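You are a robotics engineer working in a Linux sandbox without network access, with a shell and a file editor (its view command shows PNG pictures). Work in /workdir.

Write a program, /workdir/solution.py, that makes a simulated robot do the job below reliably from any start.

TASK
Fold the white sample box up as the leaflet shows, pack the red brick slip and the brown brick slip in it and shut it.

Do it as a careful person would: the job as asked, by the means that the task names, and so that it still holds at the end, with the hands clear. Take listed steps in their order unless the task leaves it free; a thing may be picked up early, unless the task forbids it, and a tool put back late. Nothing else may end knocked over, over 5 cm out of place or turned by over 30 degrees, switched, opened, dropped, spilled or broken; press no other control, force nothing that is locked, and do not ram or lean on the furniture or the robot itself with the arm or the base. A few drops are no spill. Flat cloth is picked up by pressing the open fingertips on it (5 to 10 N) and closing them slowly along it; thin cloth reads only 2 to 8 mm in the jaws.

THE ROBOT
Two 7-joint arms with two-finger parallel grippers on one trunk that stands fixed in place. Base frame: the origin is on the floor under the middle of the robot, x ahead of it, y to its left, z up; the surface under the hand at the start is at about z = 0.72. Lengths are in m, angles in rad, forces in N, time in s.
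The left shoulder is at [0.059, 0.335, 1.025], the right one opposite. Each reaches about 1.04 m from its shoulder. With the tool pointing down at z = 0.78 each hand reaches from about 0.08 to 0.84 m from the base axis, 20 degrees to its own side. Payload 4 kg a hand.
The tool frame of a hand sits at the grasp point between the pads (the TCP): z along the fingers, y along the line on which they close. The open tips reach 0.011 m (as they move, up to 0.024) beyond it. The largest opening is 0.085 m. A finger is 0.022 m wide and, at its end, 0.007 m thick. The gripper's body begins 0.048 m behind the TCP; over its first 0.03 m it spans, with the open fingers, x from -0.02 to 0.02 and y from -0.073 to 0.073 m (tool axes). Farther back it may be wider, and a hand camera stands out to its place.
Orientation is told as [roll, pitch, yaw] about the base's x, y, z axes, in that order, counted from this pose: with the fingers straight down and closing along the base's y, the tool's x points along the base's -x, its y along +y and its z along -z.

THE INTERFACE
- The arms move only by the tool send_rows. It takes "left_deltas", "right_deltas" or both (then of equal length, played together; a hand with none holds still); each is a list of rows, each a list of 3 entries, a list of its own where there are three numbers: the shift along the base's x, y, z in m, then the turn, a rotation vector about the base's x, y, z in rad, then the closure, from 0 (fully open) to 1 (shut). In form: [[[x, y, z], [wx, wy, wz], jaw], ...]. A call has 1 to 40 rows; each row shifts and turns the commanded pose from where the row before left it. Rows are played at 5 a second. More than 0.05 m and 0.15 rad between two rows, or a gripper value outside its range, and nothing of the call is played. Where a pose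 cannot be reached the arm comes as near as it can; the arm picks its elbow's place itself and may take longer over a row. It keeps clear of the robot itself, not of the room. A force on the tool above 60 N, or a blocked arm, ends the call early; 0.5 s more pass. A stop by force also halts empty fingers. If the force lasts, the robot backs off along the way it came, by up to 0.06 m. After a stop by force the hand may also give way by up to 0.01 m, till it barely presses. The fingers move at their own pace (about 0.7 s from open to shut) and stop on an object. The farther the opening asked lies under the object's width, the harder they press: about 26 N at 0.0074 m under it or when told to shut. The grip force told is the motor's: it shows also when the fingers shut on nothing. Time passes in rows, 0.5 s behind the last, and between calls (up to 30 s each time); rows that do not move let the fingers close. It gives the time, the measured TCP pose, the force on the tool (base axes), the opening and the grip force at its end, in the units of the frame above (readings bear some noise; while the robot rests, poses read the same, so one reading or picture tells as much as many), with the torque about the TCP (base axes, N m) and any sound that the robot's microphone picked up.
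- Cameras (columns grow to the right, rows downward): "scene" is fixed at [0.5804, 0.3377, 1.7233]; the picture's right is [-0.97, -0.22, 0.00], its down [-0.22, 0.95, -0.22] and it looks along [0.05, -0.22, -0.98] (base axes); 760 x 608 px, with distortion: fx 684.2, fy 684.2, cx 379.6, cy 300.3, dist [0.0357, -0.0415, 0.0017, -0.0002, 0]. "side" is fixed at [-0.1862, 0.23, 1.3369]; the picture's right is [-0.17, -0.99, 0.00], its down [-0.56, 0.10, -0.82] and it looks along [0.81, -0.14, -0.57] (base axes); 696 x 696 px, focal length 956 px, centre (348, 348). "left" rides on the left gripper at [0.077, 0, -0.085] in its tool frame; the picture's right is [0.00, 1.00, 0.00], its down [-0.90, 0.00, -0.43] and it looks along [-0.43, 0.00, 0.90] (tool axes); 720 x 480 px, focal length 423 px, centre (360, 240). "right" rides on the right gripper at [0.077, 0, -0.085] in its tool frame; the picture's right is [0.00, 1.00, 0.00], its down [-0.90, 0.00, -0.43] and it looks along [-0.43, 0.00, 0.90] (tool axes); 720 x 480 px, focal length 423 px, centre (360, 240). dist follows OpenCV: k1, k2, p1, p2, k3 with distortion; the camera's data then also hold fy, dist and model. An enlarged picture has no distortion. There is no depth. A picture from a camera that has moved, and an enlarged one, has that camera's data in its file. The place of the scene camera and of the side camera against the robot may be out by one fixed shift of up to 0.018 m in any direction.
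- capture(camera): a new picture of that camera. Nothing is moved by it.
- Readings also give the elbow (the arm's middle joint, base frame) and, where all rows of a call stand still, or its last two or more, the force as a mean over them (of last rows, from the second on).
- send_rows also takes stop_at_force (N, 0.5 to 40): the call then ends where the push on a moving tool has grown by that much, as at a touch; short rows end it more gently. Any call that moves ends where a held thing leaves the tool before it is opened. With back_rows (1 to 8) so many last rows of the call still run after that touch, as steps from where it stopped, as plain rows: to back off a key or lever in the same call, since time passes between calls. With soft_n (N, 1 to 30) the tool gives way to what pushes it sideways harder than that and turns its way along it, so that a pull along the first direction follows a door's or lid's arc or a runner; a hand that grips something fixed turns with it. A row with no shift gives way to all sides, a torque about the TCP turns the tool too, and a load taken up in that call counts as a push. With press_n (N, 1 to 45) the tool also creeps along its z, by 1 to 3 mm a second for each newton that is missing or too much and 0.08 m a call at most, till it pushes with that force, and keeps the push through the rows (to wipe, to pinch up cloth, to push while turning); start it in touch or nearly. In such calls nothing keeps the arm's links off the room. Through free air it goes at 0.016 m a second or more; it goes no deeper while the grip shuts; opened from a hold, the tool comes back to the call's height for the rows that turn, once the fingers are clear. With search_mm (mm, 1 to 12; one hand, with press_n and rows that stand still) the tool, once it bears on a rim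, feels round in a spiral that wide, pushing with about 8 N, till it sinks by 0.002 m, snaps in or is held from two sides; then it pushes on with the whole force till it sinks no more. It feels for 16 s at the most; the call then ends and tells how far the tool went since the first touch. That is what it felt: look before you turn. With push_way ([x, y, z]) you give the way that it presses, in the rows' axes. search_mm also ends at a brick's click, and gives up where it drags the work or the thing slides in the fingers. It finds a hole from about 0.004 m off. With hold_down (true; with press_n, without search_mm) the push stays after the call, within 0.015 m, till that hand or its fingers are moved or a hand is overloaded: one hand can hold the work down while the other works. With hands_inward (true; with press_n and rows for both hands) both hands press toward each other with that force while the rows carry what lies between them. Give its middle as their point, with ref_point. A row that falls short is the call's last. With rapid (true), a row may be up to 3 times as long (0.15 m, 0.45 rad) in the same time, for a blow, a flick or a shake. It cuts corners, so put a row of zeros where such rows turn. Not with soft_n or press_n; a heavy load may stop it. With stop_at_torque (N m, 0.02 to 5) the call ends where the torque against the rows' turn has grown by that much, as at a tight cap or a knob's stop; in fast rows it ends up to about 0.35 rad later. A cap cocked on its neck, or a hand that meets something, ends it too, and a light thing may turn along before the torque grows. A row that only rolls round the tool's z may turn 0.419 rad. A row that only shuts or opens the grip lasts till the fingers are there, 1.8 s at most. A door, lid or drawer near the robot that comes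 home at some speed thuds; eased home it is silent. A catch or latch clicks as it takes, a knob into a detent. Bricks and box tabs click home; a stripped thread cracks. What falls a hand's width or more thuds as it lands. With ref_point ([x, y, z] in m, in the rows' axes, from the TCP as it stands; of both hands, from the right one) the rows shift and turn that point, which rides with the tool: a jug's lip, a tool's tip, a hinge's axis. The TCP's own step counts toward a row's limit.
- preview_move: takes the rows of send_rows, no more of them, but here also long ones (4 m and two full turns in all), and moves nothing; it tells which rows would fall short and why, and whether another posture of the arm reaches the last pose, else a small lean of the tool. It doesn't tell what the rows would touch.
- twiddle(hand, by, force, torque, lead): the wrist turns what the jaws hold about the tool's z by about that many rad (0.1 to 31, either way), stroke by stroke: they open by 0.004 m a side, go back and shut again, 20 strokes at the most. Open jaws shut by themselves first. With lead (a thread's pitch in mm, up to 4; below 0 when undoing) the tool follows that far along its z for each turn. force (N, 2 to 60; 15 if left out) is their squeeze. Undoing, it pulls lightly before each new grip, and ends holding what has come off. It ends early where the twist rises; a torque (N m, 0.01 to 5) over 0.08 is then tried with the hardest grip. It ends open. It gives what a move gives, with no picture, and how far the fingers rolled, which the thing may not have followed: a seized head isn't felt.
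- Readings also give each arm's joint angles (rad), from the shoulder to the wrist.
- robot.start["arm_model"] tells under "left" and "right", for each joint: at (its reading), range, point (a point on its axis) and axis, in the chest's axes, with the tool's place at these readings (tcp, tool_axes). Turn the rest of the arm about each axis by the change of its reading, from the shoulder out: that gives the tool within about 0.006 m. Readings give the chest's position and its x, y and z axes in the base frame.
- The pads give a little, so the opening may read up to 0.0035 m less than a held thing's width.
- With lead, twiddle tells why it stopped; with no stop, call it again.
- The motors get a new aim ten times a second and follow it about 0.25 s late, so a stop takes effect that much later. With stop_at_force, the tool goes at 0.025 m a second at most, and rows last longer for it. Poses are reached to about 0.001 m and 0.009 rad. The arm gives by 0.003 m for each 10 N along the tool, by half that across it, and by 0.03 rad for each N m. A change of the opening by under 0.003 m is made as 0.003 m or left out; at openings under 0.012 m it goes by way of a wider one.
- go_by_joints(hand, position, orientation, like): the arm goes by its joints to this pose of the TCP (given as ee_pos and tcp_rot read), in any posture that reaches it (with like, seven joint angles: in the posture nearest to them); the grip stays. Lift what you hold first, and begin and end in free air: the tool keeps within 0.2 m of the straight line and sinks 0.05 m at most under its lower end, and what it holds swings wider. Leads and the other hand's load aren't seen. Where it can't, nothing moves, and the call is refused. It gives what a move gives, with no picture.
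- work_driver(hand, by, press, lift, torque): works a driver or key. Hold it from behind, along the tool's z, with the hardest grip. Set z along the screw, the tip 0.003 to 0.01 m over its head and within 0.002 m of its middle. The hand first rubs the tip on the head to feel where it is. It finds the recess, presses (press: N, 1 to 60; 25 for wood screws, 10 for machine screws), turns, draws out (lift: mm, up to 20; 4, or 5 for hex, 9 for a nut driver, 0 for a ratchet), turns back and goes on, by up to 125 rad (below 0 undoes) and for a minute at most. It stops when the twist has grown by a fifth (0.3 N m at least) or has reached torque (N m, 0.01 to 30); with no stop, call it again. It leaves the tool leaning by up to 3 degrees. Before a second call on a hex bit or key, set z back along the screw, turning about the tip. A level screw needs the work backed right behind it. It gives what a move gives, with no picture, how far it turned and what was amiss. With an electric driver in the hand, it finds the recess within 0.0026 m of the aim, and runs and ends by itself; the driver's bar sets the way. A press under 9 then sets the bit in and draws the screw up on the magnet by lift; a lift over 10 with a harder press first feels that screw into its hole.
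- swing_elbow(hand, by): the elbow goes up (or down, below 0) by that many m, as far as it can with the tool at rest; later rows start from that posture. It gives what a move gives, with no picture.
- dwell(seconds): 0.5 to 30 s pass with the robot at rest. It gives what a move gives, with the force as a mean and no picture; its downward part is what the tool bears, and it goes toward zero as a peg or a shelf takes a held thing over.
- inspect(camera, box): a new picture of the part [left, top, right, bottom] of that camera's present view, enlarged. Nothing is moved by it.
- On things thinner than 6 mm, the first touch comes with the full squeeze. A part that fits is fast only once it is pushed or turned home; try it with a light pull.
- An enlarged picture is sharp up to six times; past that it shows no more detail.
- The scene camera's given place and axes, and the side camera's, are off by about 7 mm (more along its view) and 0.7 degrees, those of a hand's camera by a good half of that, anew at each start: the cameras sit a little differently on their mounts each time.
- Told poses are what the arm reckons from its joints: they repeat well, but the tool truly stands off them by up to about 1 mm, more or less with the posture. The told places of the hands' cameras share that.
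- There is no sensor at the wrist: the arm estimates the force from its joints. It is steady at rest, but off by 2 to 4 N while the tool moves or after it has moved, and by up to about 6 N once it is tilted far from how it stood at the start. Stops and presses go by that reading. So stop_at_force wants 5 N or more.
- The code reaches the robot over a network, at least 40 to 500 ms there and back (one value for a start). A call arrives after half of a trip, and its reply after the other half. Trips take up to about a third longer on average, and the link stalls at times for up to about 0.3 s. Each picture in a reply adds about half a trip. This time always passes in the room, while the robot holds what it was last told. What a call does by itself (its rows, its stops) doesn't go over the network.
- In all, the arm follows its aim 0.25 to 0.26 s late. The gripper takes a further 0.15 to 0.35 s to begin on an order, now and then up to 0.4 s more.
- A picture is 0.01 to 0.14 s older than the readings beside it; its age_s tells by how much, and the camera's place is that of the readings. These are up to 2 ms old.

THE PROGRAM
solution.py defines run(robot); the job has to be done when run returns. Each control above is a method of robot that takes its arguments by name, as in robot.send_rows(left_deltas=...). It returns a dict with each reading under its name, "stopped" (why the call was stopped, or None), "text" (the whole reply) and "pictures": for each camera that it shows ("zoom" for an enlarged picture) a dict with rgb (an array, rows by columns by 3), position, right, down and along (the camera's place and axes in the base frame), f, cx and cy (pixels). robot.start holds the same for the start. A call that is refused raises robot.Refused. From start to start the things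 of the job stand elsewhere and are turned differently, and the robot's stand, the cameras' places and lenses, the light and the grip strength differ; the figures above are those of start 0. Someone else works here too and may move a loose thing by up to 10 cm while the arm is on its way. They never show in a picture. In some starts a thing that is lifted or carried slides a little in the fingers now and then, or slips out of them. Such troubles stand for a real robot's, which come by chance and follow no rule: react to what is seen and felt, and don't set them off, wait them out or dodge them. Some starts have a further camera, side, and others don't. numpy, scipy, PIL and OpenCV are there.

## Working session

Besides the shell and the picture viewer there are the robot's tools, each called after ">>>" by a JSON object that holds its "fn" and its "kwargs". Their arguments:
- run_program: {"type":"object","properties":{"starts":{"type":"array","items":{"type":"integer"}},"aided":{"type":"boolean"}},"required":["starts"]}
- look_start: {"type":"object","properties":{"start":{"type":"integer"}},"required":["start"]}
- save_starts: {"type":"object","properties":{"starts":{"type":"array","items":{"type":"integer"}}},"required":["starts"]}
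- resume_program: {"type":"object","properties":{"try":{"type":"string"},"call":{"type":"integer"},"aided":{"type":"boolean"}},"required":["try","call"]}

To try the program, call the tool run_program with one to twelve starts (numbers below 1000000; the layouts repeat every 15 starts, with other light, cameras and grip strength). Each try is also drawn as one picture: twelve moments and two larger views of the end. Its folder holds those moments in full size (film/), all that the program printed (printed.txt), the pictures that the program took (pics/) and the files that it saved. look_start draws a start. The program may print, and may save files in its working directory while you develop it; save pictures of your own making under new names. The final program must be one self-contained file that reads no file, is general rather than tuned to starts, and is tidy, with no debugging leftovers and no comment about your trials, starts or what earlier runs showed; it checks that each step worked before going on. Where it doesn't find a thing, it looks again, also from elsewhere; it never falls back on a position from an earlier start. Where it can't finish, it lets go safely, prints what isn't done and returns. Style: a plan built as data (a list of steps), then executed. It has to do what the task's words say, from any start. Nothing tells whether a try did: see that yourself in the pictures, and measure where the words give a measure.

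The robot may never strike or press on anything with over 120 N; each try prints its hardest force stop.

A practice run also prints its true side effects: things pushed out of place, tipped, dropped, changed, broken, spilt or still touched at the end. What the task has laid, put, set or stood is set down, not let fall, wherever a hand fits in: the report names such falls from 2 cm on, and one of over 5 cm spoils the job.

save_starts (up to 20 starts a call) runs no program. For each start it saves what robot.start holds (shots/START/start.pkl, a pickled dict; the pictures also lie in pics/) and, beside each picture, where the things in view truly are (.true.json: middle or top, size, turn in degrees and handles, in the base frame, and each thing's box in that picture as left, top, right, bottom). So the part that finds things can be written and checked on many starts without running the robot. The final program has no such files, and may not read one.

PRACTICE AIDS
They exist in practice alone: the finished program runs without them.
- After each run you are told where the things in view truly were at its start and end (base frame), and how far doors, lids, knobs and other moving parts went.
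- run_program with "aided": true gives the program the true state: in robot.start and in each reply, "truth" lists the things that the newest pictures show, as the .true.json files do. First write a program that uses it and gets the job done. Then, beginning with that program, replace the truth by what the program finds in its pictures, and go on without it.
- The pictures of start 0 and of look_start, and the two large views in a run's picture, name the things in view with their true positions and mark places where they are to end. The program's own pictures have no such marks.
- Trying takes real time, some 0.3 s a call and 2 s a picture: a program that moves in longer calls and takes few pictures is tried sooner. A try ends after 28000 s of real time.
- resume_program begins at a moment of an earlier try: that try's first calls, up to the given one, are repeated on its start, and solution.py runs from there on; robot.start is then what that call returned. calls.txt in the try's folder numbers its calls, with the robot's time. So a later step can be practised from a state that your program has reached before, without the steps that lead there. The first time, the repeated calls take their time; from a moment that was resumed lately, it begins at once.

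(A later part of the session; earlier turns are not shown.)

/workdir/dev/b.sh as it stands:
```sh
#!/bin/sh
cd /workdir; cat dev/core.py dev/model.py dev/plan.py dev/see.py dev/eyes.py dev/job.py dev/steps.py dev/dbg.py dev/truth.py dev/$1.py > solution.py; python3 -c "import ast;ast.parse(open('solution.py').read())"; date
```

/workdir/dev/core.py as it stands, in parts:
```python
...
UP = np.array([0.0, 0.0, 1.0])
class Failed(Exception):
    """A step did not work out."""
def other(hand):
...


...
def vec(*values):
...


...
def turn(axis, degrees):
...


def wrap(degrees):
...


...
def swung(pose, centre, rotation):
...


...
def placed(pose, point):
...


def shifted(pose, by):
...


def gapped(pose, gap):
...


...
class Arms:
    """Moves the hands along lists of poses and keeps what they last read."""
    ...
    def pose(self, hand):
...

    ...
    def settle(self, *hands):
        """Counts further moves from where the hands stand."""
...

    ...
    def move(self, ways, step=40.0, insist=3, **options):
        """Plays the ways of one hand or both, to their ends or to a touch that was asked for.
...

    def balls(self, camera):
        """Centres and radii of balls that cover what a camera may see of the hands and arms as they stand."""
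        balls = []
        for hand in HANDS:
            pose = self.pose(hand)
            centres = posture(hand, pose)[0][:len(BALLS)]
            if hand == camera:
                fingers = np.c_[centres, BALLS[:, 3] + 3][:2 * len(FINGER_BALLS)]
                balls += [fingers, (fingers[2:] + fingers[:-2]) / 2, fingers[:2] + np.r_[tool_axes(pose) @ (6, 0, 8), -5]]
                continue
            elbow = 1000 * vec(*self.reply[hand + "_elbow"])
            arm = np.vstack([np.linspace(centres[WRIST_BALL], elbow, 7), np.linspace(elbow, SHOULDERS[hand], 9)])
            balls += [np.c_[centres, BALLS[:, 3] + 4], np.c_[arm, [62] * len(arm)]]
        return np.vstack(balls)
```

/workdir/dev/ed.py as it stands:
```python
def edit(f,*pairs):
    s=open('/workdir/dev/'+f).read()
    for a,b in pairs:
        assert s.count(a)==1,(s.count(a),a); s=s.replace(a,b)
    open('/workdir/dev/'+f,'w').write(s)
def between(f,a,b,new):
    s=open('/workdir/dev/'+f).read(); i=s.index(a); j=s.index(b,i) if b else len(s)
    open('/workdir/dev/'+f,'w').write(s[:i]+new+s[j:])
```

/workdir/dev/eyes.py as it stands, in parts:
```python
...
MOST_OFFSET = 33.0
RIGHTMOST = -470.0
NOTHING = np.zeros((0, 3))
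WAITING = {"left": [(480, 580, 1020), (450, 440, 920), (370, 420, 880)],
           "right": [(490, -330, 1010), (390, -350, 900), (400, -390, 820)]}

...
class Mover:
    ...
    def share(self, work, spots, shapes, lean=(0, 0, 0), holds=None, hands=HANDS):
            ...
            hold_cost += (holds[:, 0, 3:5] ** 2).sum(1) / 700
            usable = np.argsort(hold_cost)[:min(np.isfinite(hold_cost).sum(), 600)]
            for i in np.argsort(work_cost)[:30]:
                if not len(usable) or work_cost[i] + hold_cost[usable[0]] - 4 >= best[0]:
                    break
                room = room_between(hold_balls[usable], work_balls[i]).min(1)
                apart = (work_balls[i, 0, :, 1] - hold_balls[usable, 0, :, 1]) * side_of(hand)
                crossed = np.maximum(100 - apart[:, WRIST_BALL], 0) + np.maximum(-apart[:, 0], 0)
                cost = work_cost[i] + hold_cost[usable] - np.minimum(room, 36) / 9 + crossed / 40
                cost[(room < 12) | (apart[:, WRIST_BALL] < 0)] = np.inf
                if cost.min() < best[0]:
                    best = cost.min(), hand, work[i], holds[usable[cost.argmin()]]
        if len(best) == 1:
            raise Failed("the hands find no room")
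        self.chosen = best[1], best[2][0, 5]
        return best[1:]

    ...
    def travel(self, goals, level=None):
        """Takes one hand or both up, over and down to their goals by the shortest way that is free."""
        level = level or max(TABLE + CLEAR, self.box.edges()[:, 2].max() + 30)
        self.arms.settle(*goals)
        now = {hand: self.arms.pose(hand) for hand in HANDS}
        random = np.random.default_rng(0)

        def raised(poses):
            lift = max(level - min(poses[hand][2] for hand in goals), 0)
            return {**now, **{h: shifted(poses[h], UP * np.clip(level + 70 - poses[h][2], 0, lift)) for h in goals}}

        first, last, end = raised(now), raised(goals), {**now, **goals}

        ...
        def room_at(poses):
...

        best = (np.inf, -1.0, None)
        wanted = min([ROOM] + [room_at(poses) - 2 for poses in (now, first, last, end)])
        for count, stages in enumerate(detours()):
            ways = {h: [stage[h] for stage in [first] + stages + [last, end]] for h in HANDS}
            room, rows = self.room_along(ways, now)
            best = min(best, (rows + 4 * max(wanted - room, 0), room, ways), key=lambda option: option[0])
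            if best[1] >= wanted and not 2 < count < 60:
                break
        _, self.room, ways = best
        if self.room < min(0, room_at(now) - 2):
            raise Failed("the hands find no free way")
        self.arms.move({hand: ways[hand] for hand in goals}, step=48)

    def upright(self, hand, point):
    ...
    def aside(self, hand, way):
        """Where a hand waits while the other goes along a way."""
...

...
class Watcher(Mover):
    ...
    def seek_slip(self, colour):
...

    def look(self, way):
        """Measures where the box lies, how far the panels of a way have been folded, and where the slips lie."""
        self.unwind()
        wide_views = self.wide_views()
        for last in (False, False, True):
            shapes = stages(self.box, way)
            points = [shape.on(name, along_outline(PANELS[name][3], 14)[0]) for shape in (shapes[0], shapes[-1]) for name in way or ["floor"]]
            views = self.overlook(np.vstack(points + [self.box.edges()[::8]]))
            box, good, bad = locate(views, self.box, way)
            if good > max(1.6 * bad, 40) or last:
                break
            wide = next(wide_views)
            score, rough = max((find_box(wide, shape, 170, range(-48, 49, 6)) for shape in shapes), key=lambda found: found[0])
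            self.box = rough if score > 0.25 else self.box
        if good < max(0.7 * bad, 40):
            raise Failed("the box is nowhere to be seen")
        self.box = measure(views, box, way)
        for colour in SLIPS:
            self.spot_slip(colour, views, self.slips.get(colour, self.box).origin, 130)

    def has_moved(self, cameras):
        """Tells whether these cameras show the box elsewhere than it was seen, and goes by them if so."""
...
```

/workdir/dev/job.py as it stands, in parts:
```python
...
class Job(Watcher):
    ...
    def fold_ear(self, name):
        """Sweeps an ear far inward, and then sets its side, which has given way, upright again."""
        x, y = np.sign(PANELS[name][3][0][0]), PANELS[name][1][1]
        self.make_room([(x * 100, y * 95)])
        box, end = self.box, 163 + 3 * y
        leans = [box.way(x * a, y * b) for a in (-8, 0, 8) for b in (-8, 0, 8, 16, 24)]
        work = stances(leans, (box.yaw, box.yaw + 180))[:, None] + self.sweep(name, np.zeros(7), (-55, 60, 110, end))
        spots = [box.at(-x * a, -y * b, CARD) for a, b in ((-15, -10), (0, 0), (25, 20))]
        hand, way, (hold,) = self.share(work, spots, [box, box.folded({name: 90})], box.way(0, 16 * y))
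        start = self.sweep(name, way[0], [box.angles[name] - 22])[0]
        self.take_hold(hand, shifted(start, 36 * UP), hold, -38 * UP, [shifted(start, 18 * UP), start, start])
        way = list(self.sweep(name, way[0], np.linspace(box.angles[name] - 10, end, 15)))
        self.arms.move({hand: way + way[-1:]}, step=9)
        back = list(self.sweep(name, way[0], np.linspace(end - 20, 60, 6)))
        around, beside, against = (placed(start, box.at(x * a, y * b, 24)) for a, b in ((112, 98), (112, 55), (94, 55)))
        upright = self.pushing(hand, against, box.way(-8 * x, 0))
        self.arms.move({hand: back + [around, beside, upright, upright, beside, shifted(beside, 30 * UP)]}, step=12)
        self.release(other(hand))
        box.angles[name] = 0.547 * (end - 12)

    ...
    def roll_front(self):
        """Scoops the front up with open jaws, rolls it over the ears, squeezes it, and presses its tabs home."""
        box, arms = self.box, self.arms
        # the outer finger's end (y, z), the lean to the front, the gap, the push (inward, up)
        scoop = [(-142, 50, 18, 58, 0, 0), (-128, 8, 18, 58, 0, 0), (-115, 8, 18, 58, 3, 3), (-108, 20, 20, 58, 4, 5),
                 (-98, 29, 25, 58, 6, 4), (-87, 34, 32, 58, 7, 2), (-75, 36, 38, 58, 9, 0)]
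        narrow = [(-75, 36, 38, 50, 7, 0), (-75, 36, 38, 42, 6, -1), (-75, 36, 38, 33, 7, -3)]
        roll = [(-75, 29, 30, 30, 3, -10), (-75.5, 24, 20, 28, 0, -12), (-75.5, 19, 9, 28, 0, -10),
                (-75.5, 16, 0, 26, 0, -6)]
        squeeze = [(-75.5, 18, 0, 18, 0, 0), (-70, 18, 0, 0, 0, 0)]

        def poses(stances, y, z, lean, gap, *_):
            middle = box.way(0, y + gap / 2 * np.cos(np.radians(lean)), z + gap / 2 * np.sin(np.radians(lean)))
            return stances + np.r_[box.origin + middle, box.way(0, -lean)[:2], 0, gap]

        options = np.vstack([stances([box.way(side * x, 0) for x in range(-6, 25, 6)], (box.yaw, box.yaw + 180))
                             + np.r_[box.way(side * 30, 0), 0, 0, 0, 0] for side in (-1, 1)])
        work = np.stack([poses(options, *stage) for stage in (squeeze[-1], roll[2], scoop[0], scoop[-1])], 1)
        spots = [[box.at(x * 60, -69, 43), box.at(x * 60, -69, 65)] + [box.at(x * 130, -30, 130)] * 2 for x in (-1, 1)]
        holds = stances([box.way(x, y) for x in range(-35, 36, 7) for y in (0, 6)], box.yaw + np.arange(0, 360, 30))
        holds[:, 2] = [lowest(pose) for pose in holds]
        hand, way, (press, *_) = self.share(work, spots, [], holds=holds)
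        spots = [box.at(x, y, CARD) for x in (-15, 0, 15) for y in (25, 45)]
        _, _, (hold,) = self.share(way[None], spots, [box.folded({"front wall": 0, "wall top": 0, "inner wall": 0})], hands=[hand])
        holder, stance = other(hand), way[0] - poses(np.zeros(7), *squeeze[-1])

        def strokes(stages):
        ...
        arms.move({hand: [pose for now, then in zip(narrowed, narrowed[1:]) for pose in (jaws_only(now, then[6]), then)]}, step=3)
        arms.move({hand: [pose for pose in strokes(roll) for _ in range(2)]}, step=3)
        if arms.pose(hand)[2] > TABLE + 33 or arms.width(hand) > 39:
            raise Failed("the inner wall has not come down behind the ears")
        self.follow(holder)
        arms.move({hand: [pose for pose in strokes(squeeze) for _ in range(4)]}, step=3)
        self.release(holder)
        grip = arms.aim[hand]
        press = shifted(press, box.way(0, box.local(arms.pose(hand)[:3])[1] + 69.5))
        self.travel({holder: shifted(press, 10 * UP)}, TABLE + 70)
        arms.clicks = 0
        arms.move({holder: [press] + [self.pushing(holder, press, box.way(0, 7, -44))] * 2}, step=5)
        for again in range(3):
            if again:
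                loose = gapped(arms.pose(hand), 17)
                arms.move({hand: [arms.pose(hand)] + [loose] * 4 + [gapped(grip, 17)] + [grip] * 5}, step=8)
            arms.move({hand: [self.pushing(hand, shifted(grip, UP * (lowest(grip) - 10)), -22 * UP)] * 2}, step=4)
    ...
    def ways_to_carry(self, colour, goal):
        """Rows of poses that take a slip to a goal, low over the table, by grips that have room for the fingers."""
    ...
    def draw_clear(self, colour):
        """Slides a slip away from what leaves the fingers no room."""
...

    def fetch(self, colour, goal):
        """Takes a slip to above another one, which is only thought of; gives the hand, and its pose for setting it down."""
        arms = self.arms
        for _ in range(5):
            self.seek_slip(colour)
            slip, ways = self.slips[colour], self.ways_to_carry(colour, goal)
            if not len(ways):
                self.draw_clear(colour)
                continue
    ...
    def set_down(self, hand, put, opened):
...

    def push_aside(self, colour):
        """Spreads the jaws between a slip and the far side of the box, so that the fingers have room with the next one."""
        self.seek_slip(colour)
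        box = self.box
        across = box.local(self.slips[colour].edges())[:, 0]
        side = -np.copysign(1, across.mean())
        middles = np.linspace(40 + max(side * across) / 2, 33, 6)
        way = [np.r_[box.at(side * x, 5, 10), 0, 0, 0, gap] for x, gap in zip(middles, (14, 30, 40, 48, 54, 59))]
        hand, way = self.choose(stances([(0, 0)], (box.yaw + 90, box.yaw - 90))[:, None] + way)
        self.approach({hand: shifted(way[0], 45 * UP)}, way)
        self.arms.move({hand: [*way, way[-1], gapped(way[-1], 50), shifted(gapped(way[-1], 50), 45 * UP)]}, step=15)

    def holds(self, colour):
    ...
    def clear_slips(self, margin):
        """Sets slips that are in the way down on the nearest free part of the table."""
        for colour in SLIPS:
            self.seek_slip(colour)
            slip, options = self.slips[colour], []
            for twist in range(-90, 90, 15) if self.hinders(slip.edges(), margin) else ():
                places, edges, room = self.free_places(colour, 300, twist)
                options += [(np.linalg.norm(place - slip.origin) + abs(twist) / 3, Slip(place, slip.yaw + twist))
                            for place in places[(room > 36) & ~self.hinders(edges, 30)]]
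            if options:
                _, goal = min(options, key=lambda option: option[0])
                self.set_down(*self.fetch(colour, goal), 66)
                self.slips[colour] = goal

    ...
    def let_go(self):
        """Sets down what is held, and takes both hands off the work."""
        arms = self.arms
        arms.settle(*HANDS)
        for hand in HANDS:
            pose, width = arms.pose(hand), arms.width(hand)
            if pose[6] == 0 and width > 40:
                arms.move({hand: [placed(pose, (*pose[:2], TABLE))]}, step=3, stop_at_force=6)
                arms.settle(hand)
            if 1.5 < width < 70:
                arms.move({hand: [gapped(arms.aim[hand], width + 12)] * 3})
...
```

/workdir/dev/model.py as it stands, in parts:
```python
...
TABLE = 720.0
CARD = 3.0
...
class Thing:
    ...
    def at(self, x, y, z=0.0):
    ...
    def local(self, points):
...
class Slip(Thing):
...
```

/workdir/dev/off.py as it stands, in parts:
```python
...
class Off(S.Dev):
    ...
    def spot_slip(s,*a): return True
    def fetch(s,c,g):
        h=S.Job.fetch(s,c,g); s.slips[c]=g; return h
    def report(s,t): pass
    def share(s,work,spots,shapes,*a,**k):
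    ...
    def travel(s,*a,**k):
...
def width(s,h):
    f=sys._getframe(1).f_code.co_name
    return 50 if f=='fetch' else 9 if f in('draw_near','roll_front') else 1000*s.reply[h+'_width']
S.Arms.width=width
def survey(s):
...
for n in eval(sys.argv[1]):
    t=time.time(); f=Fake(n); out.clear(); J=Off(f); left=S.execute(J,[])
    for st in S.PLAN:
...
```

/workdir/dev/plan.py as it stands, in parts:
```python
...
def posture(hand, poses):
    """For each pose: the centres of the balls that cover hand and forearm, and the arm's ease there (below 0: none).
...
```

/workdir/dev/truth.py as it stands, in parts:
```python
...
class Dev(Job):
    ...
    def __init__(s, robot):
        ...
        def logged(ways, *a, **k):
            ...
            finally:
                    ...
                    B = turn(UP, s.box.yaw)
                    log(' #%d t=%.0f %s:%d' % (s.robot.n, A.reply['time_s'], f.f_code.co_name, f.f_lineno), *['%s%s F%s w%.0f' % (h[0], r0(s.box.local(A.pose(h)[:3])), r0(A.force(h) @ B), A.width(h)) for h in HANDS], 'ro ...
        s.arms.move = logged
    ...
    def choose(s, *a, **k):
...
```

```bash
cd /workdir/dev; python3 - <<'E'
from ed import *
edit('core.py', ('''    def balls(self, camera):''', '''    def raise_elbows(self, hands):
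        """Swings elbows that have drifted to the side back on top, where the plans take them to be."""
        for hand in hands:
            top = posture(hand, self.pose(hand))[0][-1]
            if np.linalg.norm(1000 * vec(*self.reply[hand + "_elbow"]) - top) > 65:
                self.reply = self.robot.swing_elbow(hand=hand, by=0.15)

    def lower(self, hand, pose):
        """Lowers a hand to a pose, or till it bears on something; gives by how much it stays above the pose."""
        for _ in range(2):
            self.move({hand: [pose]}, step=5, stop_at_force=11)
            if self.pose(hand)[2] < pose[2] + 6:
                break
        return self.pose(hand)[2] - pose[2]

    def balls(self, camera):'''))
edit('eyes.py',
('RIGHTMOST = -470.0', 'RIGHTMOST = -450.0'),
('"right": [(490, -330, 1010), (390, -350, 900), (400, -390, 820)]', '"right": [(490, -290, 1010), (390, -310, 900), (400, -340, 820)]'),
('''                cost = work_cost[i] + hold_cost[usable] - np.minimum(room, 36) / 9 + crossed / 40
''', '''                tight = np.maximum(30 - room, 0) ** 2 / 50
                cost = work_cost[i] + hold_cost[usable] - np.minimum(room, 36) / 9 + tight + crossed / 40
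'''),
('''        self.arms.settle(*goals)
        now =''', '''        self.arms.raise_elbows(goals)
        self.arms.settle(*goals)
        now ='''),
('''        _, self.room, ways = best
        if self.room < min(0, room_at(now) - 2):
            raise Failed("the hands find no free way")
        self.arms.move({hand: ways[hand] for hand in goals}, step=48)
''', '''        _, room, ways = best
        if room < min(0, room_at(now) - 2):
            raise Failed("the hands find no free way")
        self.arms.move({hand: ways[hand] for hand in goals}, step=48)
        self.arms.raise_elbows(goals)
'''),
('''            if good > max(1.6 * bad, 40) or last:
''', '''            in_place = np.linalg.norm(box.origin - self.box.origin) < 6
            if good > max((0.9 if in_place else 1.6) * bad, 40) or last:
'''))
edit('job.py',
('(-55, 60, 110, end))', '(-55, 60, 100, 130, end))'),
('''(-98, 29, 25, 58, 6, 4), (-87, 34, 32, 58, 7, 2), (-75, 36, 38, 58, 9, 0)]
        narrow = [(-75, 36, 38, 50, 7, 0), (-75, 36, 38, 42, 6, -1), (-75, 36, 38, 33, 7, -3)]
        roll = [(-75, 29, 30, 30, 3, -10), (-75.5, 24, 20, 28, 0, -12), (-75.5, 19, 9, 28, 0, -10),
                (-75.5, 16, 0, 26, 0, -6)]
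''', '''(-98, 29, 25, 58, 6, 4), (-89, 34, 32, 58, 7, 2), (-82, 36, 38, 58, 7, 0)]
        narrow = [(-81, 36, 38, 50, 7, 0), (-80, 36, 38, 42, 6, -1), (-79, 36, 38, 33, 6, -3)]
        roll = [(-78, 29, 30, 30, 3, -10), (-77, 24, 20, 28, 0, -12), (-76.5, 19, 9, 28, 0, -10), (-75.5, 16, 0, 26, 0, -6)]
'''),
('''[[box.at(x * 60, -69, 43), box.at(x * 60, -69, 65)]''', '''[[box.at(x * 60, -71.5, 43), box.at(x * 60, -71.5, 65)]'''),
('''box.local(arms.pose(hand)[:3])[1] + 69.5))''', '''box.local(arms.pose(hand)[:3])[1] - arms.width(hand) / 2 + 75.5))'''))
between('job.py', '    def fetch(self', '    def push_aside(self', '''    def grasp(self, colour, goal):
        """Takes hold of a slip; gives the hand, and its way to another slip, which is only thought of."""
        arms = self.arms
        for _ in range(5):
            self.seek_slip(colour)
            slip, ways = self.slips[colour], self.ways_to_carry(colour, goal)
            if not len(ways):
                self.draw_clear(colour)
                continue
            hand, way = self.choose(ways)
            self.travel({hand: shifted(way[0], 90 * UP), other(hand): self.aside(other(hand), way)})
            view = self.view(hand)
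            for name in list(self.slips):
                if not self.spot_slip(name, [view], self.slips[name].origin, 60) and name == colour:
                    del self.slips[colour]
            seen = self.slips.get(colour)
            if not seen or np.linalg.norm(seen.origin - slip.origin) > 10 or abs(wrap(2 * (seen.yaw - slip.yaw))) > 16:
                continue
            pick = swung(shifted(way[0], seen.origin - slip.origin), seen.origin, turn(UP, wrap(2 * (seen.yaw - slip.yaw)) / 2))
            del self.slips[colour]
            arms.move({hand: [shifted(pick, 28 * UP)]})
            if arms.lower(hand, pick) < 6:
                arms.move({hand: [gapped(shifted(pick, -3 * UP), 0)] * 2}, insist=0)
                if abs(arms.width(hand) - Slip.WIDTH) < 4:
                    return hand, np.array([arms.aim[hand], *way[1:]])
            self.let_go()
        raise Failed(f"the jaws could not get hold of the {colour} slip")

    def carry(self, colour, goal, opened):
        """Sets a slip down at a goal; where that is not free, or not where it was, the slip goes back."""
        arms = self.arms
        hand, (pick, *over, put) = self.grasp(colour, goal)
        arms.move({hand: [placed(pick, (*pick[:2], over[0][2]))] + over}, step=25, insist=0)
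        if abs(arms.width(hand) - Slip.WIDTH) > 4:
            raise Failed(f"the {colour} slip has left the jaws")
        if self.has_moved([hand, "scene"]) or arms.lower(hand, shifted(put, -4 * UP)) > 19:
            level = max(pose[2] for pose in over)
            arms.move({hand: [placed(pose, (*pose[:2], level)) for pose in over[::-1]]}, step=25, insist=0)
            raise Failed(f"the {colour} slip has no room where it is to go")
        arms.settle(hand)
        free = gapped(shifted(arms.aim[hand], 4 * UP), opened)
        arms.move({hand: [free] * 3 + [shifted(free, 50 * UP)]}, step=15)

    def pack(self, colour):
        """Lays a slip in the box, from front to back, on the side that is free."""
        box = self.box
        beside = [box.local(slip.origin)[0] for name, slip in self.slips.items() if name != colour and self.holds(name)]
        self.carry(colour, Slip(box.at(-30 * np.sign(beside[0]) if beside else -30, 5, CARD), box.yaw + 90), 56)

''')
edit('job.py', ('self.set_down(*self.fetch(colour, goal), 66)', 'self.carry(colour, goal, 66)'),
('''                arms.move({hand: [placed(pose, (*pose[:2], TABLE))]}, step=3, stop_at_force=6)
                arms.settle(hand)
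''', '''                arms.lower(hand, placed(pose, (*pose[:2], TABLE)))
                arms.settle(hand)
'''))
edit('truth.py', ("'room %.0f' % s.room if f.f_code.co_name == 'travel' else ''", "'room %.0f' % f.f_locals['room'] if f.f_code.co_name == 'travel' else ''"))
edit('off.py', ('''    def fetch(s,c,g):
        h=S.Job.fetch(s,c,g); s.slips[c]=g; return h
''','''    def carry(s,c,g,o):
        S.Job.carry(s,c,g,o); s.slips[c]=g
'''), ("f=='fetch'", "f in('carry','grasp')"), ("S.Arms.width=width", "S.Arms.width=width; S.Arms.raise_elbows=lambda s,h:setattr(OBJ[0],'room',sys._getframe(1).f_locals.get('room',99)); OBJ=[0]"), ("J=Off(f);", "J=OBJ[0]=Off(f);"))
E
cd ..; dev/b.sh e2; export OMP_NUM_THREADS=1; (python3 dev/off.py "range(8)" v > v/o1.txt 2>&1 &  python3 dev/off.py "range(8,15)" v > v/o2.txt 2>&1; wait); cat v/o1.txt v/o2.txt | grep -E "^[0-9]|^!!|travel|Error|Trace" | cut -c1-200; cat v/o1.txt v/o2.txt | grep "  share" | awk '{print $NF}' | sort -n | uniq -c | head -12 | tr '\n' ';'
```

```text
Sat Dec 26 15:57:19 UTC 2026
0 cpu 9 robot 377 end [567,124,-33]
1 cpu 10 robot 400 end [559,29,-66]
2 cpu 9 robot 392 end [580,131,-73]
  travel room 8 roll_front; at end: between 41 things [293,142] ease [22,34]
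3 cpu 10 robot 413 end [562,109,-40]
4 cpu 11 robot 415 end [572,110,-38]
5 cpu 10 robot 399 end [551,170,-58]
6 cpu 10 robot 392 end [565,117,-57]
7 cpu 9 robot 398 end [553,199,-53]
8 cpu 10 robot 404 end [570,111,-38]
  travel room 6 approach; at end: between 20 things [119,260] ease [-13,24]
9 cpu 9 robot 414 end [571,143,-62]
10 cpu 12 robot 380 end [549,107,-57]
11 cpu 9 robot 409 end [584,150,-57]
12 cpu 10 robot 394 end [585,121,-37]
13 cpu 10 robot 378 end [599,75,-92]
14 cpu 9 robot 414 end [615,160,-42]
      1 21;      4 23;      1 24;      1 25;      1 26;      1 27;      1 28;      2 29;      4 30;      1 31;      5 32;      7 33;
```

>>> {"fn": "run_program", "kwargs": {"starts": [120,139,156,175,192,209,213,238,241,264], "aided": true}}

```text
start 120: the program ran to its end; ended at 488 s after 241 calls; force stops 0; side effects: none; picture: runs/066_start120/film.png
truly, at the start (base frame, m): white sample box middle [0.588, 0.101, 0.721], turned -33.0 degrees; red brick slip middle [0.321, 0.01, 0.73], turned -124.0 degrees; white sample box inside top [0.589, 0.103, 0.723], turned -33.0 degrees; brown brick slip middle [0.49, -0.16, 0.73], turned 125.0 degrees; white sample box inner wall middle [0.512, -0.016, 0.721], turned to 0.0 degrees (shut 90.0, open 0.0); white sample box right front ear middle [0.621, -0.033, 0.721], turned to 0.0 degrees (shut 90.0, open 0.0); white sample box wall top middle [0.525, 0.003, 0.721], turned to 0.0 degrees (shut 90.0, open 0.0); white sample box left back ear middle [0.554, 0.234, 0.721], turned to 0.0 degrees (shut 90.0, open 0.0); white sample box front wall middle [0.537, 0.022, 0.721], turned to -0.0 degrees (shut 90.0, open 0.0); white sample box left side middle [0.503, 0.156, 0.721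], turned to 0.0 degrees (shut 90.0, open 0.0); white sample box left lid wing middle [0.612, 0.306, 0.721], turned to 0.0 degrees (shut 90.0, open 0.0); white sample box back wall middle [0.639, 0.18, 0.721], turned to -0.0 degrees (shut 90.0, open 0.0); white sample box left front ear middle [0.452, 0.076, 0.721], turned to 0.0 degrees (shut 90.0, open 0.0); white sample box lid middle [0.687, 0.254, 0.721], turned to 0.0 degrees (shut 90.0, open 0.0); white sample box right side middle [0.673, 0.046, 0.721], turned to 0.0 degrees (shut 90.0, open 0.0); white sample box lid flap middle [0.733, 0.325, 0.721], turned to 0.0 degrees (shut 90.0, open 0.0)
truly, at the end (base frame, m): white sample box middle [0.455, -0.035, 0.721], turned -35.0 degrees; red brick slip middle [0.426, -0.01, 0.733], turned -123.0 degrees; white sample box inside top [0.456, -0.033, 0.723], turned -35.0 degrees; brown brick slip middle [0.487, -0.044, 0.733], turned 57.0 degrees; white sample box wall top middle [0.414, -0.093, 0.761], turned to 87.8 degrees (shut 90.0, open 0.0); white sample box front wall middle [0.413, -0.096, 0.741], turned to 89.2 degrees (shut 90.0, open 0.0); white sample box inner wall middle [0.417, -0.09, 0.742], turned to 91.2 degrees (shut 90.0, open 0.0); white sample box left front ear middle [0.367, -0.06, 0.741], turned to 89.5 degrees (shut 90.0, open 0.0); white sample box lid flap middle [0.419, -0.087, 0.739], turned to 88.0 degrees (shut 90.0, open 0.0); white sample box lid middle [0.457, -0.031, 0.757], turned to 92.3 degrees (shut 90.0, open 0.0); white sample box right front ear middle [0.462, -0.126, 0.741], turned to 89.5 degrees (shut 90.0, open 0.0); white sample box left back ear middle [0.446, 0.058, 0.741], turned to 89.8 degrees (shut 90.0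, open 0.0); white sample box left lid wing middle [0.393, 0.012, 0.743], turned to 89.4 degrees (shut 90.0, open 0.0); white sample box left side middle [0.388, 0.012, 0.741], turned to 89.3 degrees (shut 90.0, open 0.0); white sample box back wall middle [0.497, 0.026, 0.741], turned to 90.4 degrees (shut 90.0, open 0.0); white sample box right lid wing middle [0.519, -0.076, 0.743], turned to 92.0 degrees (shut 90.0, open 0.0)
truly, parts that move: white sample box inner wall turns from 90 (shut) to 0 (open) degrees: 0 at the start, 0 to 124.7 on the way, 91.2 at the end; white sample box right front ear turns from 90 (shut) to 0 (open) degrees: 0 at the start, -77 to 157.5 on the way, 89.5 at the end; white sample box wall top turns from 90 (shut) to 0 (open) degrees: 0 at the start, 0 to 92.3 on the way, 87.8 at the end; white sample box left back ear turns from 90 (shut) to 0 (open) degrees: 0 at the start, -59.5 to 160.4 on the way, 89.8 at the end; white sample box front wall turns from 90 (shut) to 0 (open) degrees: -0 at the start, -0.2 to 90.8 on the way, 89.2 at the end; white sample box left side turns from 90 (shut) to 0 (open) degrees: 0 at the start, 0 to 156.2 on the way, 89.3 at the end; white sample box left lid wing turns from 90 (shut) to 0 (open) degrees: 0 at the start, 0 to 172 on the way, 89.4 at the end; white sample box back wall turns from 90 (shut) to 0 (open) degrees: -0 at the start, -0.4 to 90.7 on the way, 90.4 at the end
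left: []

start 139: the program ran to its end; ended at 596 s after 245 calls; force stops 0; side effects: none; picture: runs/066_start139/film.png
truly, at the start (base frame, m): white sample box middle [0.55, 0.057, 0.721], turned -53.0 degrees; red brick slip middle [0.37, -0.039, 0.73], turned 128.0 degrees; white sample box inside top [0.551, 0.058, 0.723], turned -53.0 degrees; brown brick slip middle [0.505, -0.145, 0.73], turned -18.0 degrees; white sample box left back ear middle [0.564, 0.194, 0.721], turned to 0.0 degrees (shut 90.0, open 0.0); white sample box left side middle [0.489, 0.138, 0.721], turned to 0.0 degrees (shut 90.0, open 0.0); white sample box left lid wing middle [0.643, 0.241, 0.721], turned to 0.0 degrees (shut 90.0, open 0.0); white sample box left front ear middle [0.413, 0.081, 0.721], turned to 0.0 degrees (shut 90.0, open 0.0); white sample box back wall middle [0.625, 0.113, 0.721], turned to -0.0 degrees (shut 90.0, open 0.0); white sample box lid middle [0.696, 0.167, 0.721], turned to 0.0 degrees (shut 90.0, open 0.0); white sample box front wall middle [0.475, 0.001, 0.721], turned to -0.0 degrees (shut 90.0, open 0.0); white sample box wall top middle [0.457, -0.013, 0.721], turned to 0.0 degrees (shut 90.0, open 0.0); white sample box inner wall middle [0.438, -0.026, 0.721], turned to 0.0 degrees (shut 90.0, open 0.0); white sample box right back ear middle [0.685, 0.032, 0.721], turned to 0.0 degrees (shut 90.0, open 0.0); white sample box right front ear middle [0.534, -0.08, 0.721], turned to 0.0 degrees (shut 90.0, open 0.0); white sample box right side middle [0.611, -0.024, 0.721], turned to 0.0 degrees (shut 90.0, open 0.0)
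truly, at the end (base frame, m): white sample box middle [0.458, -0.027, 0.721], turned -40.0 degrees; red brick slip middle [0.431, 0.003, 0.733], turned -132.0 degrees; white sample box inside top [0.459, -0.026, 0.723], turned -40.0 degrees; brown brick slip middle [0.484, -0.04, 0.733], turned 50.0 degrees; white sample box wall top middle [0.412, -0.081, 0.761], turned to 88.8 degrees (shut 90.0, open 0.0); white sample box lid flap middle [0.417, -0.075, 0.746], turned to 86.1 degrees (shut 90.0, open 0.0); white sample box front wall middle [0.41, -0.084, 0.741], turned to 89.2 degrees (shut 90.0, open 0.0); white sample box inner wall middle [0.414, -0.079, 0.741], turned to 90.2 degrees (shut 90.0, open 0.0); white sample box left front ear middle [0.368, -0.044, 0.741], turned to 89.5 degrees (shut 90.0, open 0.0); white sample box lid middle [0.462, -0.022, 0.761], turned to 93.1 degrees (shut 90.0, open 0.0); white sample box right front ear middle [0.456, -0.118, 0.741], turned to 89.5 degrees (shut 90.0, open 0.0); white sample box left back ear middle [0.458, 0.065, 0.741], turned to 89.2 degrees (shut 90.0, open 0.0); white sample box left lid wing middle [0.402, 0.026, 0.746], turned to 91.1 degrees (shut 90.0, open 0.0); white sample box left side middle [0.395, 0.026, 0.741], turned to 89.4 degrees (shut 90.0, open 0.0); white sample box right lid wing middle [0.519, -0.073, 0.746], turned to 93.3 degrees (shut 90.0, open 0.0); white sample box back wall middle [0.506, 0.03, 0.741], turned to 86.7 degrees (shut 90.0, open 0.0)
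truly, parts that move: white sample box left back ear turns from 90 (shut) to 0 (open) degrees: 0 at the start, -74.1 to 163.2 on the way, 89.2 at the end; white sample box left side turns from 90 (shut) to 0 (open) degrees: 0 at the start, 0 to 160.8 on the way, 89.4 at the end; white sample box left lid wing turns from 90 (shut) to 0 (open) degrees: 0 at the start, 0 to 172 on the way, 91.1 at the end; white sample box left front ear turns from 90 (shut) to 0 (open) degrees: 0 at the start, -74.1 to 155.6 on the way, 89.5 at the end; white sample box back wall turns from 90 (shut) to 0 (open) degrees: -0 at the start, -0.7 to 90.7 on the way, 86.7 at the end; white sample box lid turns from 90 (shut) to 0 (open) degrees: 0 at the start, -0.2 to 93.1 on the way, 93.1 at the end; white sample box front wall turns from 90 (shut) to 0 (open) degrees: -0 at the start, -0.2 to 91.1 on the way, 89.2 at the end; white sample box wall top turns from 90 (shut) to 0 (open) degrees: 0 at the start, 0 to 92.7 on the way, 88.8 at the end
left: []

start 156: the program ran to its end; ended at 495 s after 255 calls; force stops 0; side effects: none; picture: runs/066_start156/film.png
truly, at the start (base frame, m): white sample box middle [0.594, 0.032, 0.721], turned -42.0 degrees; red brick slip middle [0.327, 0.013, 0.73], turned 174.0 degrees; white sample box inside top [0.595, 0.033, 0.723], turned -42.0 degrees; brown brick slip middle [0.497, -0.154, 0.73], turned -8.0 degrees; white sample box left side middle [0.519, 0.1, 0.721], turned to -0.0 degrees (shut 90.0, open 0.0); white sample box left front ear middle [0.455, 0.029, 0.721], turned to 0.0 degrees (shut 90.0, open 0.0); white sample box left back ear middle [0.581, 0.168, 0.722], turned to 0.0 degrees (shut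 90.0, open 0.0); white sample box front wall middle [0.531, -0.038, 0.721], turned to -0.0 degrees (shut 90.0, open 0.0); white sample box wall top middle [0.515, -0.055, 0.721], turned to 0.0 degrees (shut 90.0, open 0.0); white sample box inner wall middle [0.5, -0.071, 0.721], turned to 0.0 degrees (shut 90.0, open 0.0); white sample box back wall middle [0.656, 0.101, 0.721], turned to -0.0 degrees (shut 90.0, open 0.0); white sample box right front ear middle [0.605, -0.106, 0.721], turned to 0.0 degrees (shut 90.0, open 0.0); white sample box left lid wing middle [0.649, 0.23, 0.721], turned to 0.0 degrees (shut 90.0, open 0.0); white sample box lid middle [0.716, 0.167, 0.721], turned to 0.0 degrees (shut 90.0, open 0.0); white sample box right side middle [0.669, -0.036, 0.721], turned to 0.0 degrees (shut 90.0, open 0.0); white sample box right back ear middle [0.731, 0.033, 0.722], turned to 0.0 degrees (shut 90.0, open 0.0)
truly, at the end (base frame, m): white sample box middle [0.406, 0.015, 0.721], turned -60.0 degrees; red brick slip middle [0.392, 0.048, 0.733], turned -150.0 degrees; white sample box inside top [0.407, 0.016, 0.723], turned -60.0 degrees; brown brick slip middle [0.425, -0.007, 0.733], turned 30.0 degrees; white sample box left back ear middle [0.437, 0.102, 0.741], turned to 89.2 degrees (shut 90.0, open 0.0); white sample box right back ear middle [0.497, -0.001, 0.741], turned to 89.2 degrees (shut 90.0, open 0.0); white sample box right lid wing middle [0.448, -0.049, 0.745], turned to 91.5 degrees (shut 90.0, open 0.0); white sample box right side middle [0.447, -0.055, 0.741], turned to 89.5 degrees (shut 90.0, open 0.0); white sample box left lid wing middle [0.371, 0.084, 0.745], turned to 89.2 degrees (shut 90.0, open 0.0);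 white sample box back wall middle [0.471, 0.053, 0.741], turned to 86.8 degrees (shut 90.0, open 0.0); white sample box left side middle [0.365, 0.086, 0.741], turned to 89.4 degrees (shut 90.0, open 0.0); white sample box lid middle [0.412, 0.019, 0.76], turned to 93.6 degrees (shut 90.0, open 0.0); white sample box right front ear middle [0.373, -0.07, 0.741], turned to 89.5 degrees (shut 90.0, open 0.0); white sample box wall top middle [0.344, -0.021, 0.761], turned to 89.1 degrees (shut 90.0, open 0.0); white sample box lid flap middle [0.352, -0.016, 0.744], turned to 85.6 degrees (shut 90.0, open 0.0); white sample box left front ear middle [0.316, 0.029, 0.741], turned to 89.5 degrees (shut 90.0, open 0.0)
truly, parts that move: white sample box left side turns from 90 (shut) to 0 (open) degrees: -0 at the start, -0 to 160.7 on the way, 89.4 at the end; white sample box left front ear turns from 90 (shut) to 0 (open) degrees: 0 at the start, -73.7 to 158.5 on the way, 89.5 at the end; white sample box left back ear turns from 90 (shut) to 0 (open) degrees: 0 at the start, -73.7 to 161.2 on the way, 89.2 at the end; white sample box front wall turns from 90 (shut) to 0 (open) degrees: -0 at the start, -0.1 to 90.8 on the way, 89.2 at the end; white sample box wall top turns from 90 (shut) to 0 (open) degrees: 0 at the start, 0 to 94.3 on the way, 89.1 at the end; white sample box inner wall turns from 90 (shut) to 0 (open) degrees: 0 at the start, 0 to 128.7 on the way, 89.8 at the end; white sample box back wall turns from 90 (shut) to 0 (open) degrees: -0 at the start, -0.7 to 90.6 on the way, 86.8 at the end; white sample box right front ear turns from 90 (shut) to 0 (open) degrees: 0 at the start, -78.8 to 152.6 on the way, 89.5 at the end
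left: []

start 175: the program ran to its end; ended at 537 s after 262 calls; force stops 0; side effects: none; picture: runs/066_start175/film.png
truly, at the start (base frame, m): white sample box middle [0.546, 0.098, 0.721], turned -67.0 degrees; red brick slip middle [0.396, -0.067, 0.73], turned 7.0 degrees; white sample box inside top [0.548, 0.099, 0.723], turned -67.0 degrees; brown brick slip middle [0.563, -0.154, 0.73], turned 163.0 degrees; white sample box left side middle [0.506, 0.191, 0.721], turned to 0.0 degrees (shut 90.0, open 0.0); white sample box left back ear middle [0.592, 0.227, 0.721], turned to 0.0 degrees (shut 90.0, open 0.0); white sample box left front ear middle [0.419, 0.153, 0.721], turned to 0.0 degrees (shut 90.0, open 0.0); white sample box back wall middle [0.632, 0.135, 0.721], turned to -0.0 degrees (shut 90.0, open 0.0); white sample box front wall middle [0.46, 0.061, 0.721], turned to -0.0 degrees (shut 90.0, open 0.0); white sample box left lid wing middle [0.68, 0.255, 0.721], turned to 0.0 degrees (shut 90.0, open 0.0); white sample box wall top middle [0.439, 0.052, 0.721], turned to 0.0 degrees (shut 90.0, open 0.0); white sample box inner wall middle [0.418, 0.043, 0.721], turned to 0.0 degrees (shut 90.0, open 0.0); white sample box right front ear middle [0.499, -0.032, 0.721], turned to 0.0 degrees (shut 90.0, open 0.0); white sample box lid middle [0.714, 0.17, 0.721], turned to 0.0 degrees (shut 90.0, open 0.0); white sample box right side middle [0.586, 0.005, 0.721], turned to 0.0 degrees (shut 90.0, open 0.0); white sample box right back ear middle [0.671, 0.042, 0.721], turned to 0.0 degrees (shut 90.0, open 0.0)
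truly, at the end (base frame, m): white sample box middle [0.378, -0.007, 0.721], turned -60.0 degrees; red brick slip middle [0.365, 0.027, 0.733], turned 30.0 degrees; white sample box inside top [0.379, -0.007, 0.723], turned -60.0 degrees; brown brick slip middle [0.398, -0.033, 0.733], turned -149.0 degrees; white sample box right back ear middle [0.469, -0.023, 0.741], turned to 89.7 degrees (shut 90.0, open 0.0); white sample box right lid wing middle [0.419, -0.072, 0.743], turned to 90.5 degrees (shut 90.0, open 0.0); white sample box right side middle [0.419, -0.078, 0.741], turned to 89.2 degrees (shut 90.0, open 0.0); white sample box left back ear middle [0.409, 0.08, 0.741], turned to 89.7 degrees (shut 90.0, open 0.0); white sample box back wall middle [0.442, 0.03, 0.741], turned to 90.4 degrees (shut 90.0, open 0.0); white sample box lid middle [0.382, -0.005, 0.758], turned to 91.6 degrees (shut 90.0, open 0.0); white sample box wall top middle [0.317, -0.043, 0.761], turned to 85.6 degrees (shut 90.0, open 0.0); white sample box left lid wing middle [0.341, 0.061, 0.743], turned to 89.3 degrees (shut 90.0, open 0.0); white sample box left side middle [0.337, 0.063, 0.741], turned to 89.2 degrees (shut 90.0, open 0.0); white sample box lid flap middle [0.323, -0.04, 0.74], turned to 88.7 degrees (shut 90.0, open 0.0); white sample box inner wall middle [0.32, -0.041, 0.742], turned to 93.3 degrees (shut 90.0, open 0.0); white sample box front wall middle [0.314, -0.045, 0.741], turned to 89.2 degrees (shut 90.0, open 0.0)
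truly, parts that move: white sample box left side turns from 90 (shut) to 0 (open) degrees: 0 at the start, 0 to 157.6 on the way, 89.2 at the end; white sample box left back ear turns from 90 (shut) to 0 (open) degrees: 0 at the start, -64 to 161.1 on the way, 89.7 at the end; white sample box left front ear turns from 90 (shut) to 0 (open) degrees: 0 at the start, -64.1 to 149.9 on the way, 89.5 at the end; white sample box back wall turns from 90 (shut) to 0 (open) degrees: -0 at the start, -1.2 to 91 on the way, 90.4 at the end; white sample box front wall turns from 90 (shut) to 0 (open) degrees: -0 at the start, -0.2 to 90.7 on the way, 89.2 at the end; white sample box left lid wing turns from 90 (shut) to 0 (open) degrees: 0 at the start, 0 to 172 on the way, 89.3 at the end; white sample box wall top turns from 90 (shut) to 0 (open) degrees: 0 at the start, 0 to 90.4 on the way, 85.6 at the end; white sample box inner wall turns from 90 (shut) to 0 (open) degrees: 0 at the start, 0 to 125.2 on the way, 93.3 at the end
left: []

start 192: the program ran to its end; ended at 544 s after 252 calls; force stops 0; side effects: none; picture: runs/066_start192/film.png
truly, at the start (base frame, m): white sample box middle [0.619, 0.152, 0.721], turned -42.0 degrees; red brick slip middle [0.398, -0.061, 0.73], turned 126.0 degrees; white sample box inside top [0.62, 0.153, 0.723], turned -42.0 degrees; brown brick slip middle [0.542, -0.137, 0.73], turned -84.0 degrees; white sample box left side middle [0.543, 0.219, 0.721], turned to 0.0 degrees (shut 90.0, open 0.0); white sample box left back ear middle [0.605, 0.288, 0.721], turned to 0.0 degrees (shut 90.0, open 0.0); white sample box left front ear middle [0.481, 0.148, 0.721], turned to 0.0 degrees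 (shut 90.0, open 0.0); white sample box left lid wing middle [0.673, 0.351, 0.721], turned to 0.0 degrees (shut 90.0, open 0.0); white sample box back wall middle [0.681, 0.222, 0.721], turned to -0.0 degrees (shut 90.0, open 0.0); white sample box front wall middle [0.557, 0.082, 0.721], turned to -0.0 degrees (shut 90.0, open 0.0); white sample box wall top middle [0.542, 0.065, 0.721], turned to 0.0 degrees (shut 90.0, open 0.0); white sample box lid middle [0.74, 0.288, 0.721], turned to 0.0 degrees (shut 90.0, open 0.0); white sample box inner wall middle [0.527, 0.048, 0.721], turned to 0.0 degrees (shut 90.0, open 0.0); white sample box right front ear middle [0.632, 0.014, 0.721], turned to 0.0 degrees (shut 90.0, open 0.0); leaflet middle [0.824, -0.151, 0.853], turned -122.0 degrees; white sample box right side middle [0.695, 0.085, 0.721], turned to 0.0 degrees (shut 90.0, open 0.0)
truly, at the end (base frame, m): white sample box middle [0.475, -0.029, 0.721], turned -37.0 degrees; red brick slip middle [0.454, -0.004, 0.733], turned 53.0 degrees; white sample box inside top [0.476, -0.028, 0.723], turned -37.0 degrees; brown brick slip middle [0.502, -0.043, 0.733], turned -127.0 degrees; white sample box wall top middle [0.432, -0.086, 0.761], turned to 76.9 degrees (shut 90.0, open 0.0); white sample box inner wall middle [0.434, -0.083, 0.743], turned to 101.8 degrees (shut 90.0, open 0.0); white sample box front wall middle [0.43, -0.089, 0.741], turned to 89.4 degrees (shut 90.0, open 0.0); white sample box lid flap middle [0.436, -0.08, 0.741], turned to 89.0 degrees (shut 90.0, open 0.0); white sample box left front ear middle [0.386, -0.051, 0.741], turned to 89.5 degrees (shut 90.0, open 0.0); white sample box lid middle [0.478, -0.026, 0.758],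 turned to 91.3 degrees (shut 90.0, open 0.0); white sample box right front ear middle [0.478, -0.121, 0.741], turned to 89.5 degrees (shut 90.0, open 0.0); white sample box left back ear middle [0.47, 0.063, 0.741], turned to 89.8 degrees (shut 90.0, open 0.0); white sample box left lid wing middle [0.415, 0.019, 0.744], turned to 90.2 degrees (shut 90.0, open 0.0); white sample box left side middle [0.41, 0.02, 0.741], turned to 89.1 degrees (shut 90.0, open 0.0); white sample box back wall middle [0.52, 0.029, 0.741], turned to 90.4 degrees (shut 90.0, open 0.0); white sample box right lid wing middle [0.537, -0.074, 0.744], turned to 92.4 degrees (shut 90.0, open 0.0)
truly, parts that move: white sample box left side turns from 90 (shut) to 0 (open) degrees: 0 at the start, 0 to 161 on the way, 89.1 at the end; white sample box left back ear turns from 90 (shut) to 0 (open) degrees: 0 at the start, -77.4 to 164.8 on the way, 89.8 at the end; white sample box left front ear turns from 90 (shut) to 0 (open) degrees: 0 at the start, -77.5 to 155.9 on the way, 89.5 at the end; white sample box left lid wing turns from 90 (shut) to 0 (open) degrees: 0 at the start, 0 to 172 on the way, 90.2 at the end; white sample box back wall turns from 90 (shut) to 0 (open) degrees: -0 at the start, -0.7 to 90.6 on the way, 90.4 at the end; white sample box front wall turns from 90 (shut) to 0 (open) degrees: -0 at the start, -0.1 to 90.8 on the way, 89.4 at the end; white sample box wall top turns from 90 (shut) to 0 (open) degrees: 0 at the start, 0 to 81.5 on the way, 76.9 at the end; white sample box lid turns from 90 (shut) to 0 (open) degrees: 0 at the start, -0.2 to 91.3 on the way, 91.3 at the end
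left: []

start 209: the program ran to its end; ended at 551 s after 253 calls; force stops 0; side effects: none; picture: runs/066_start209/film.png
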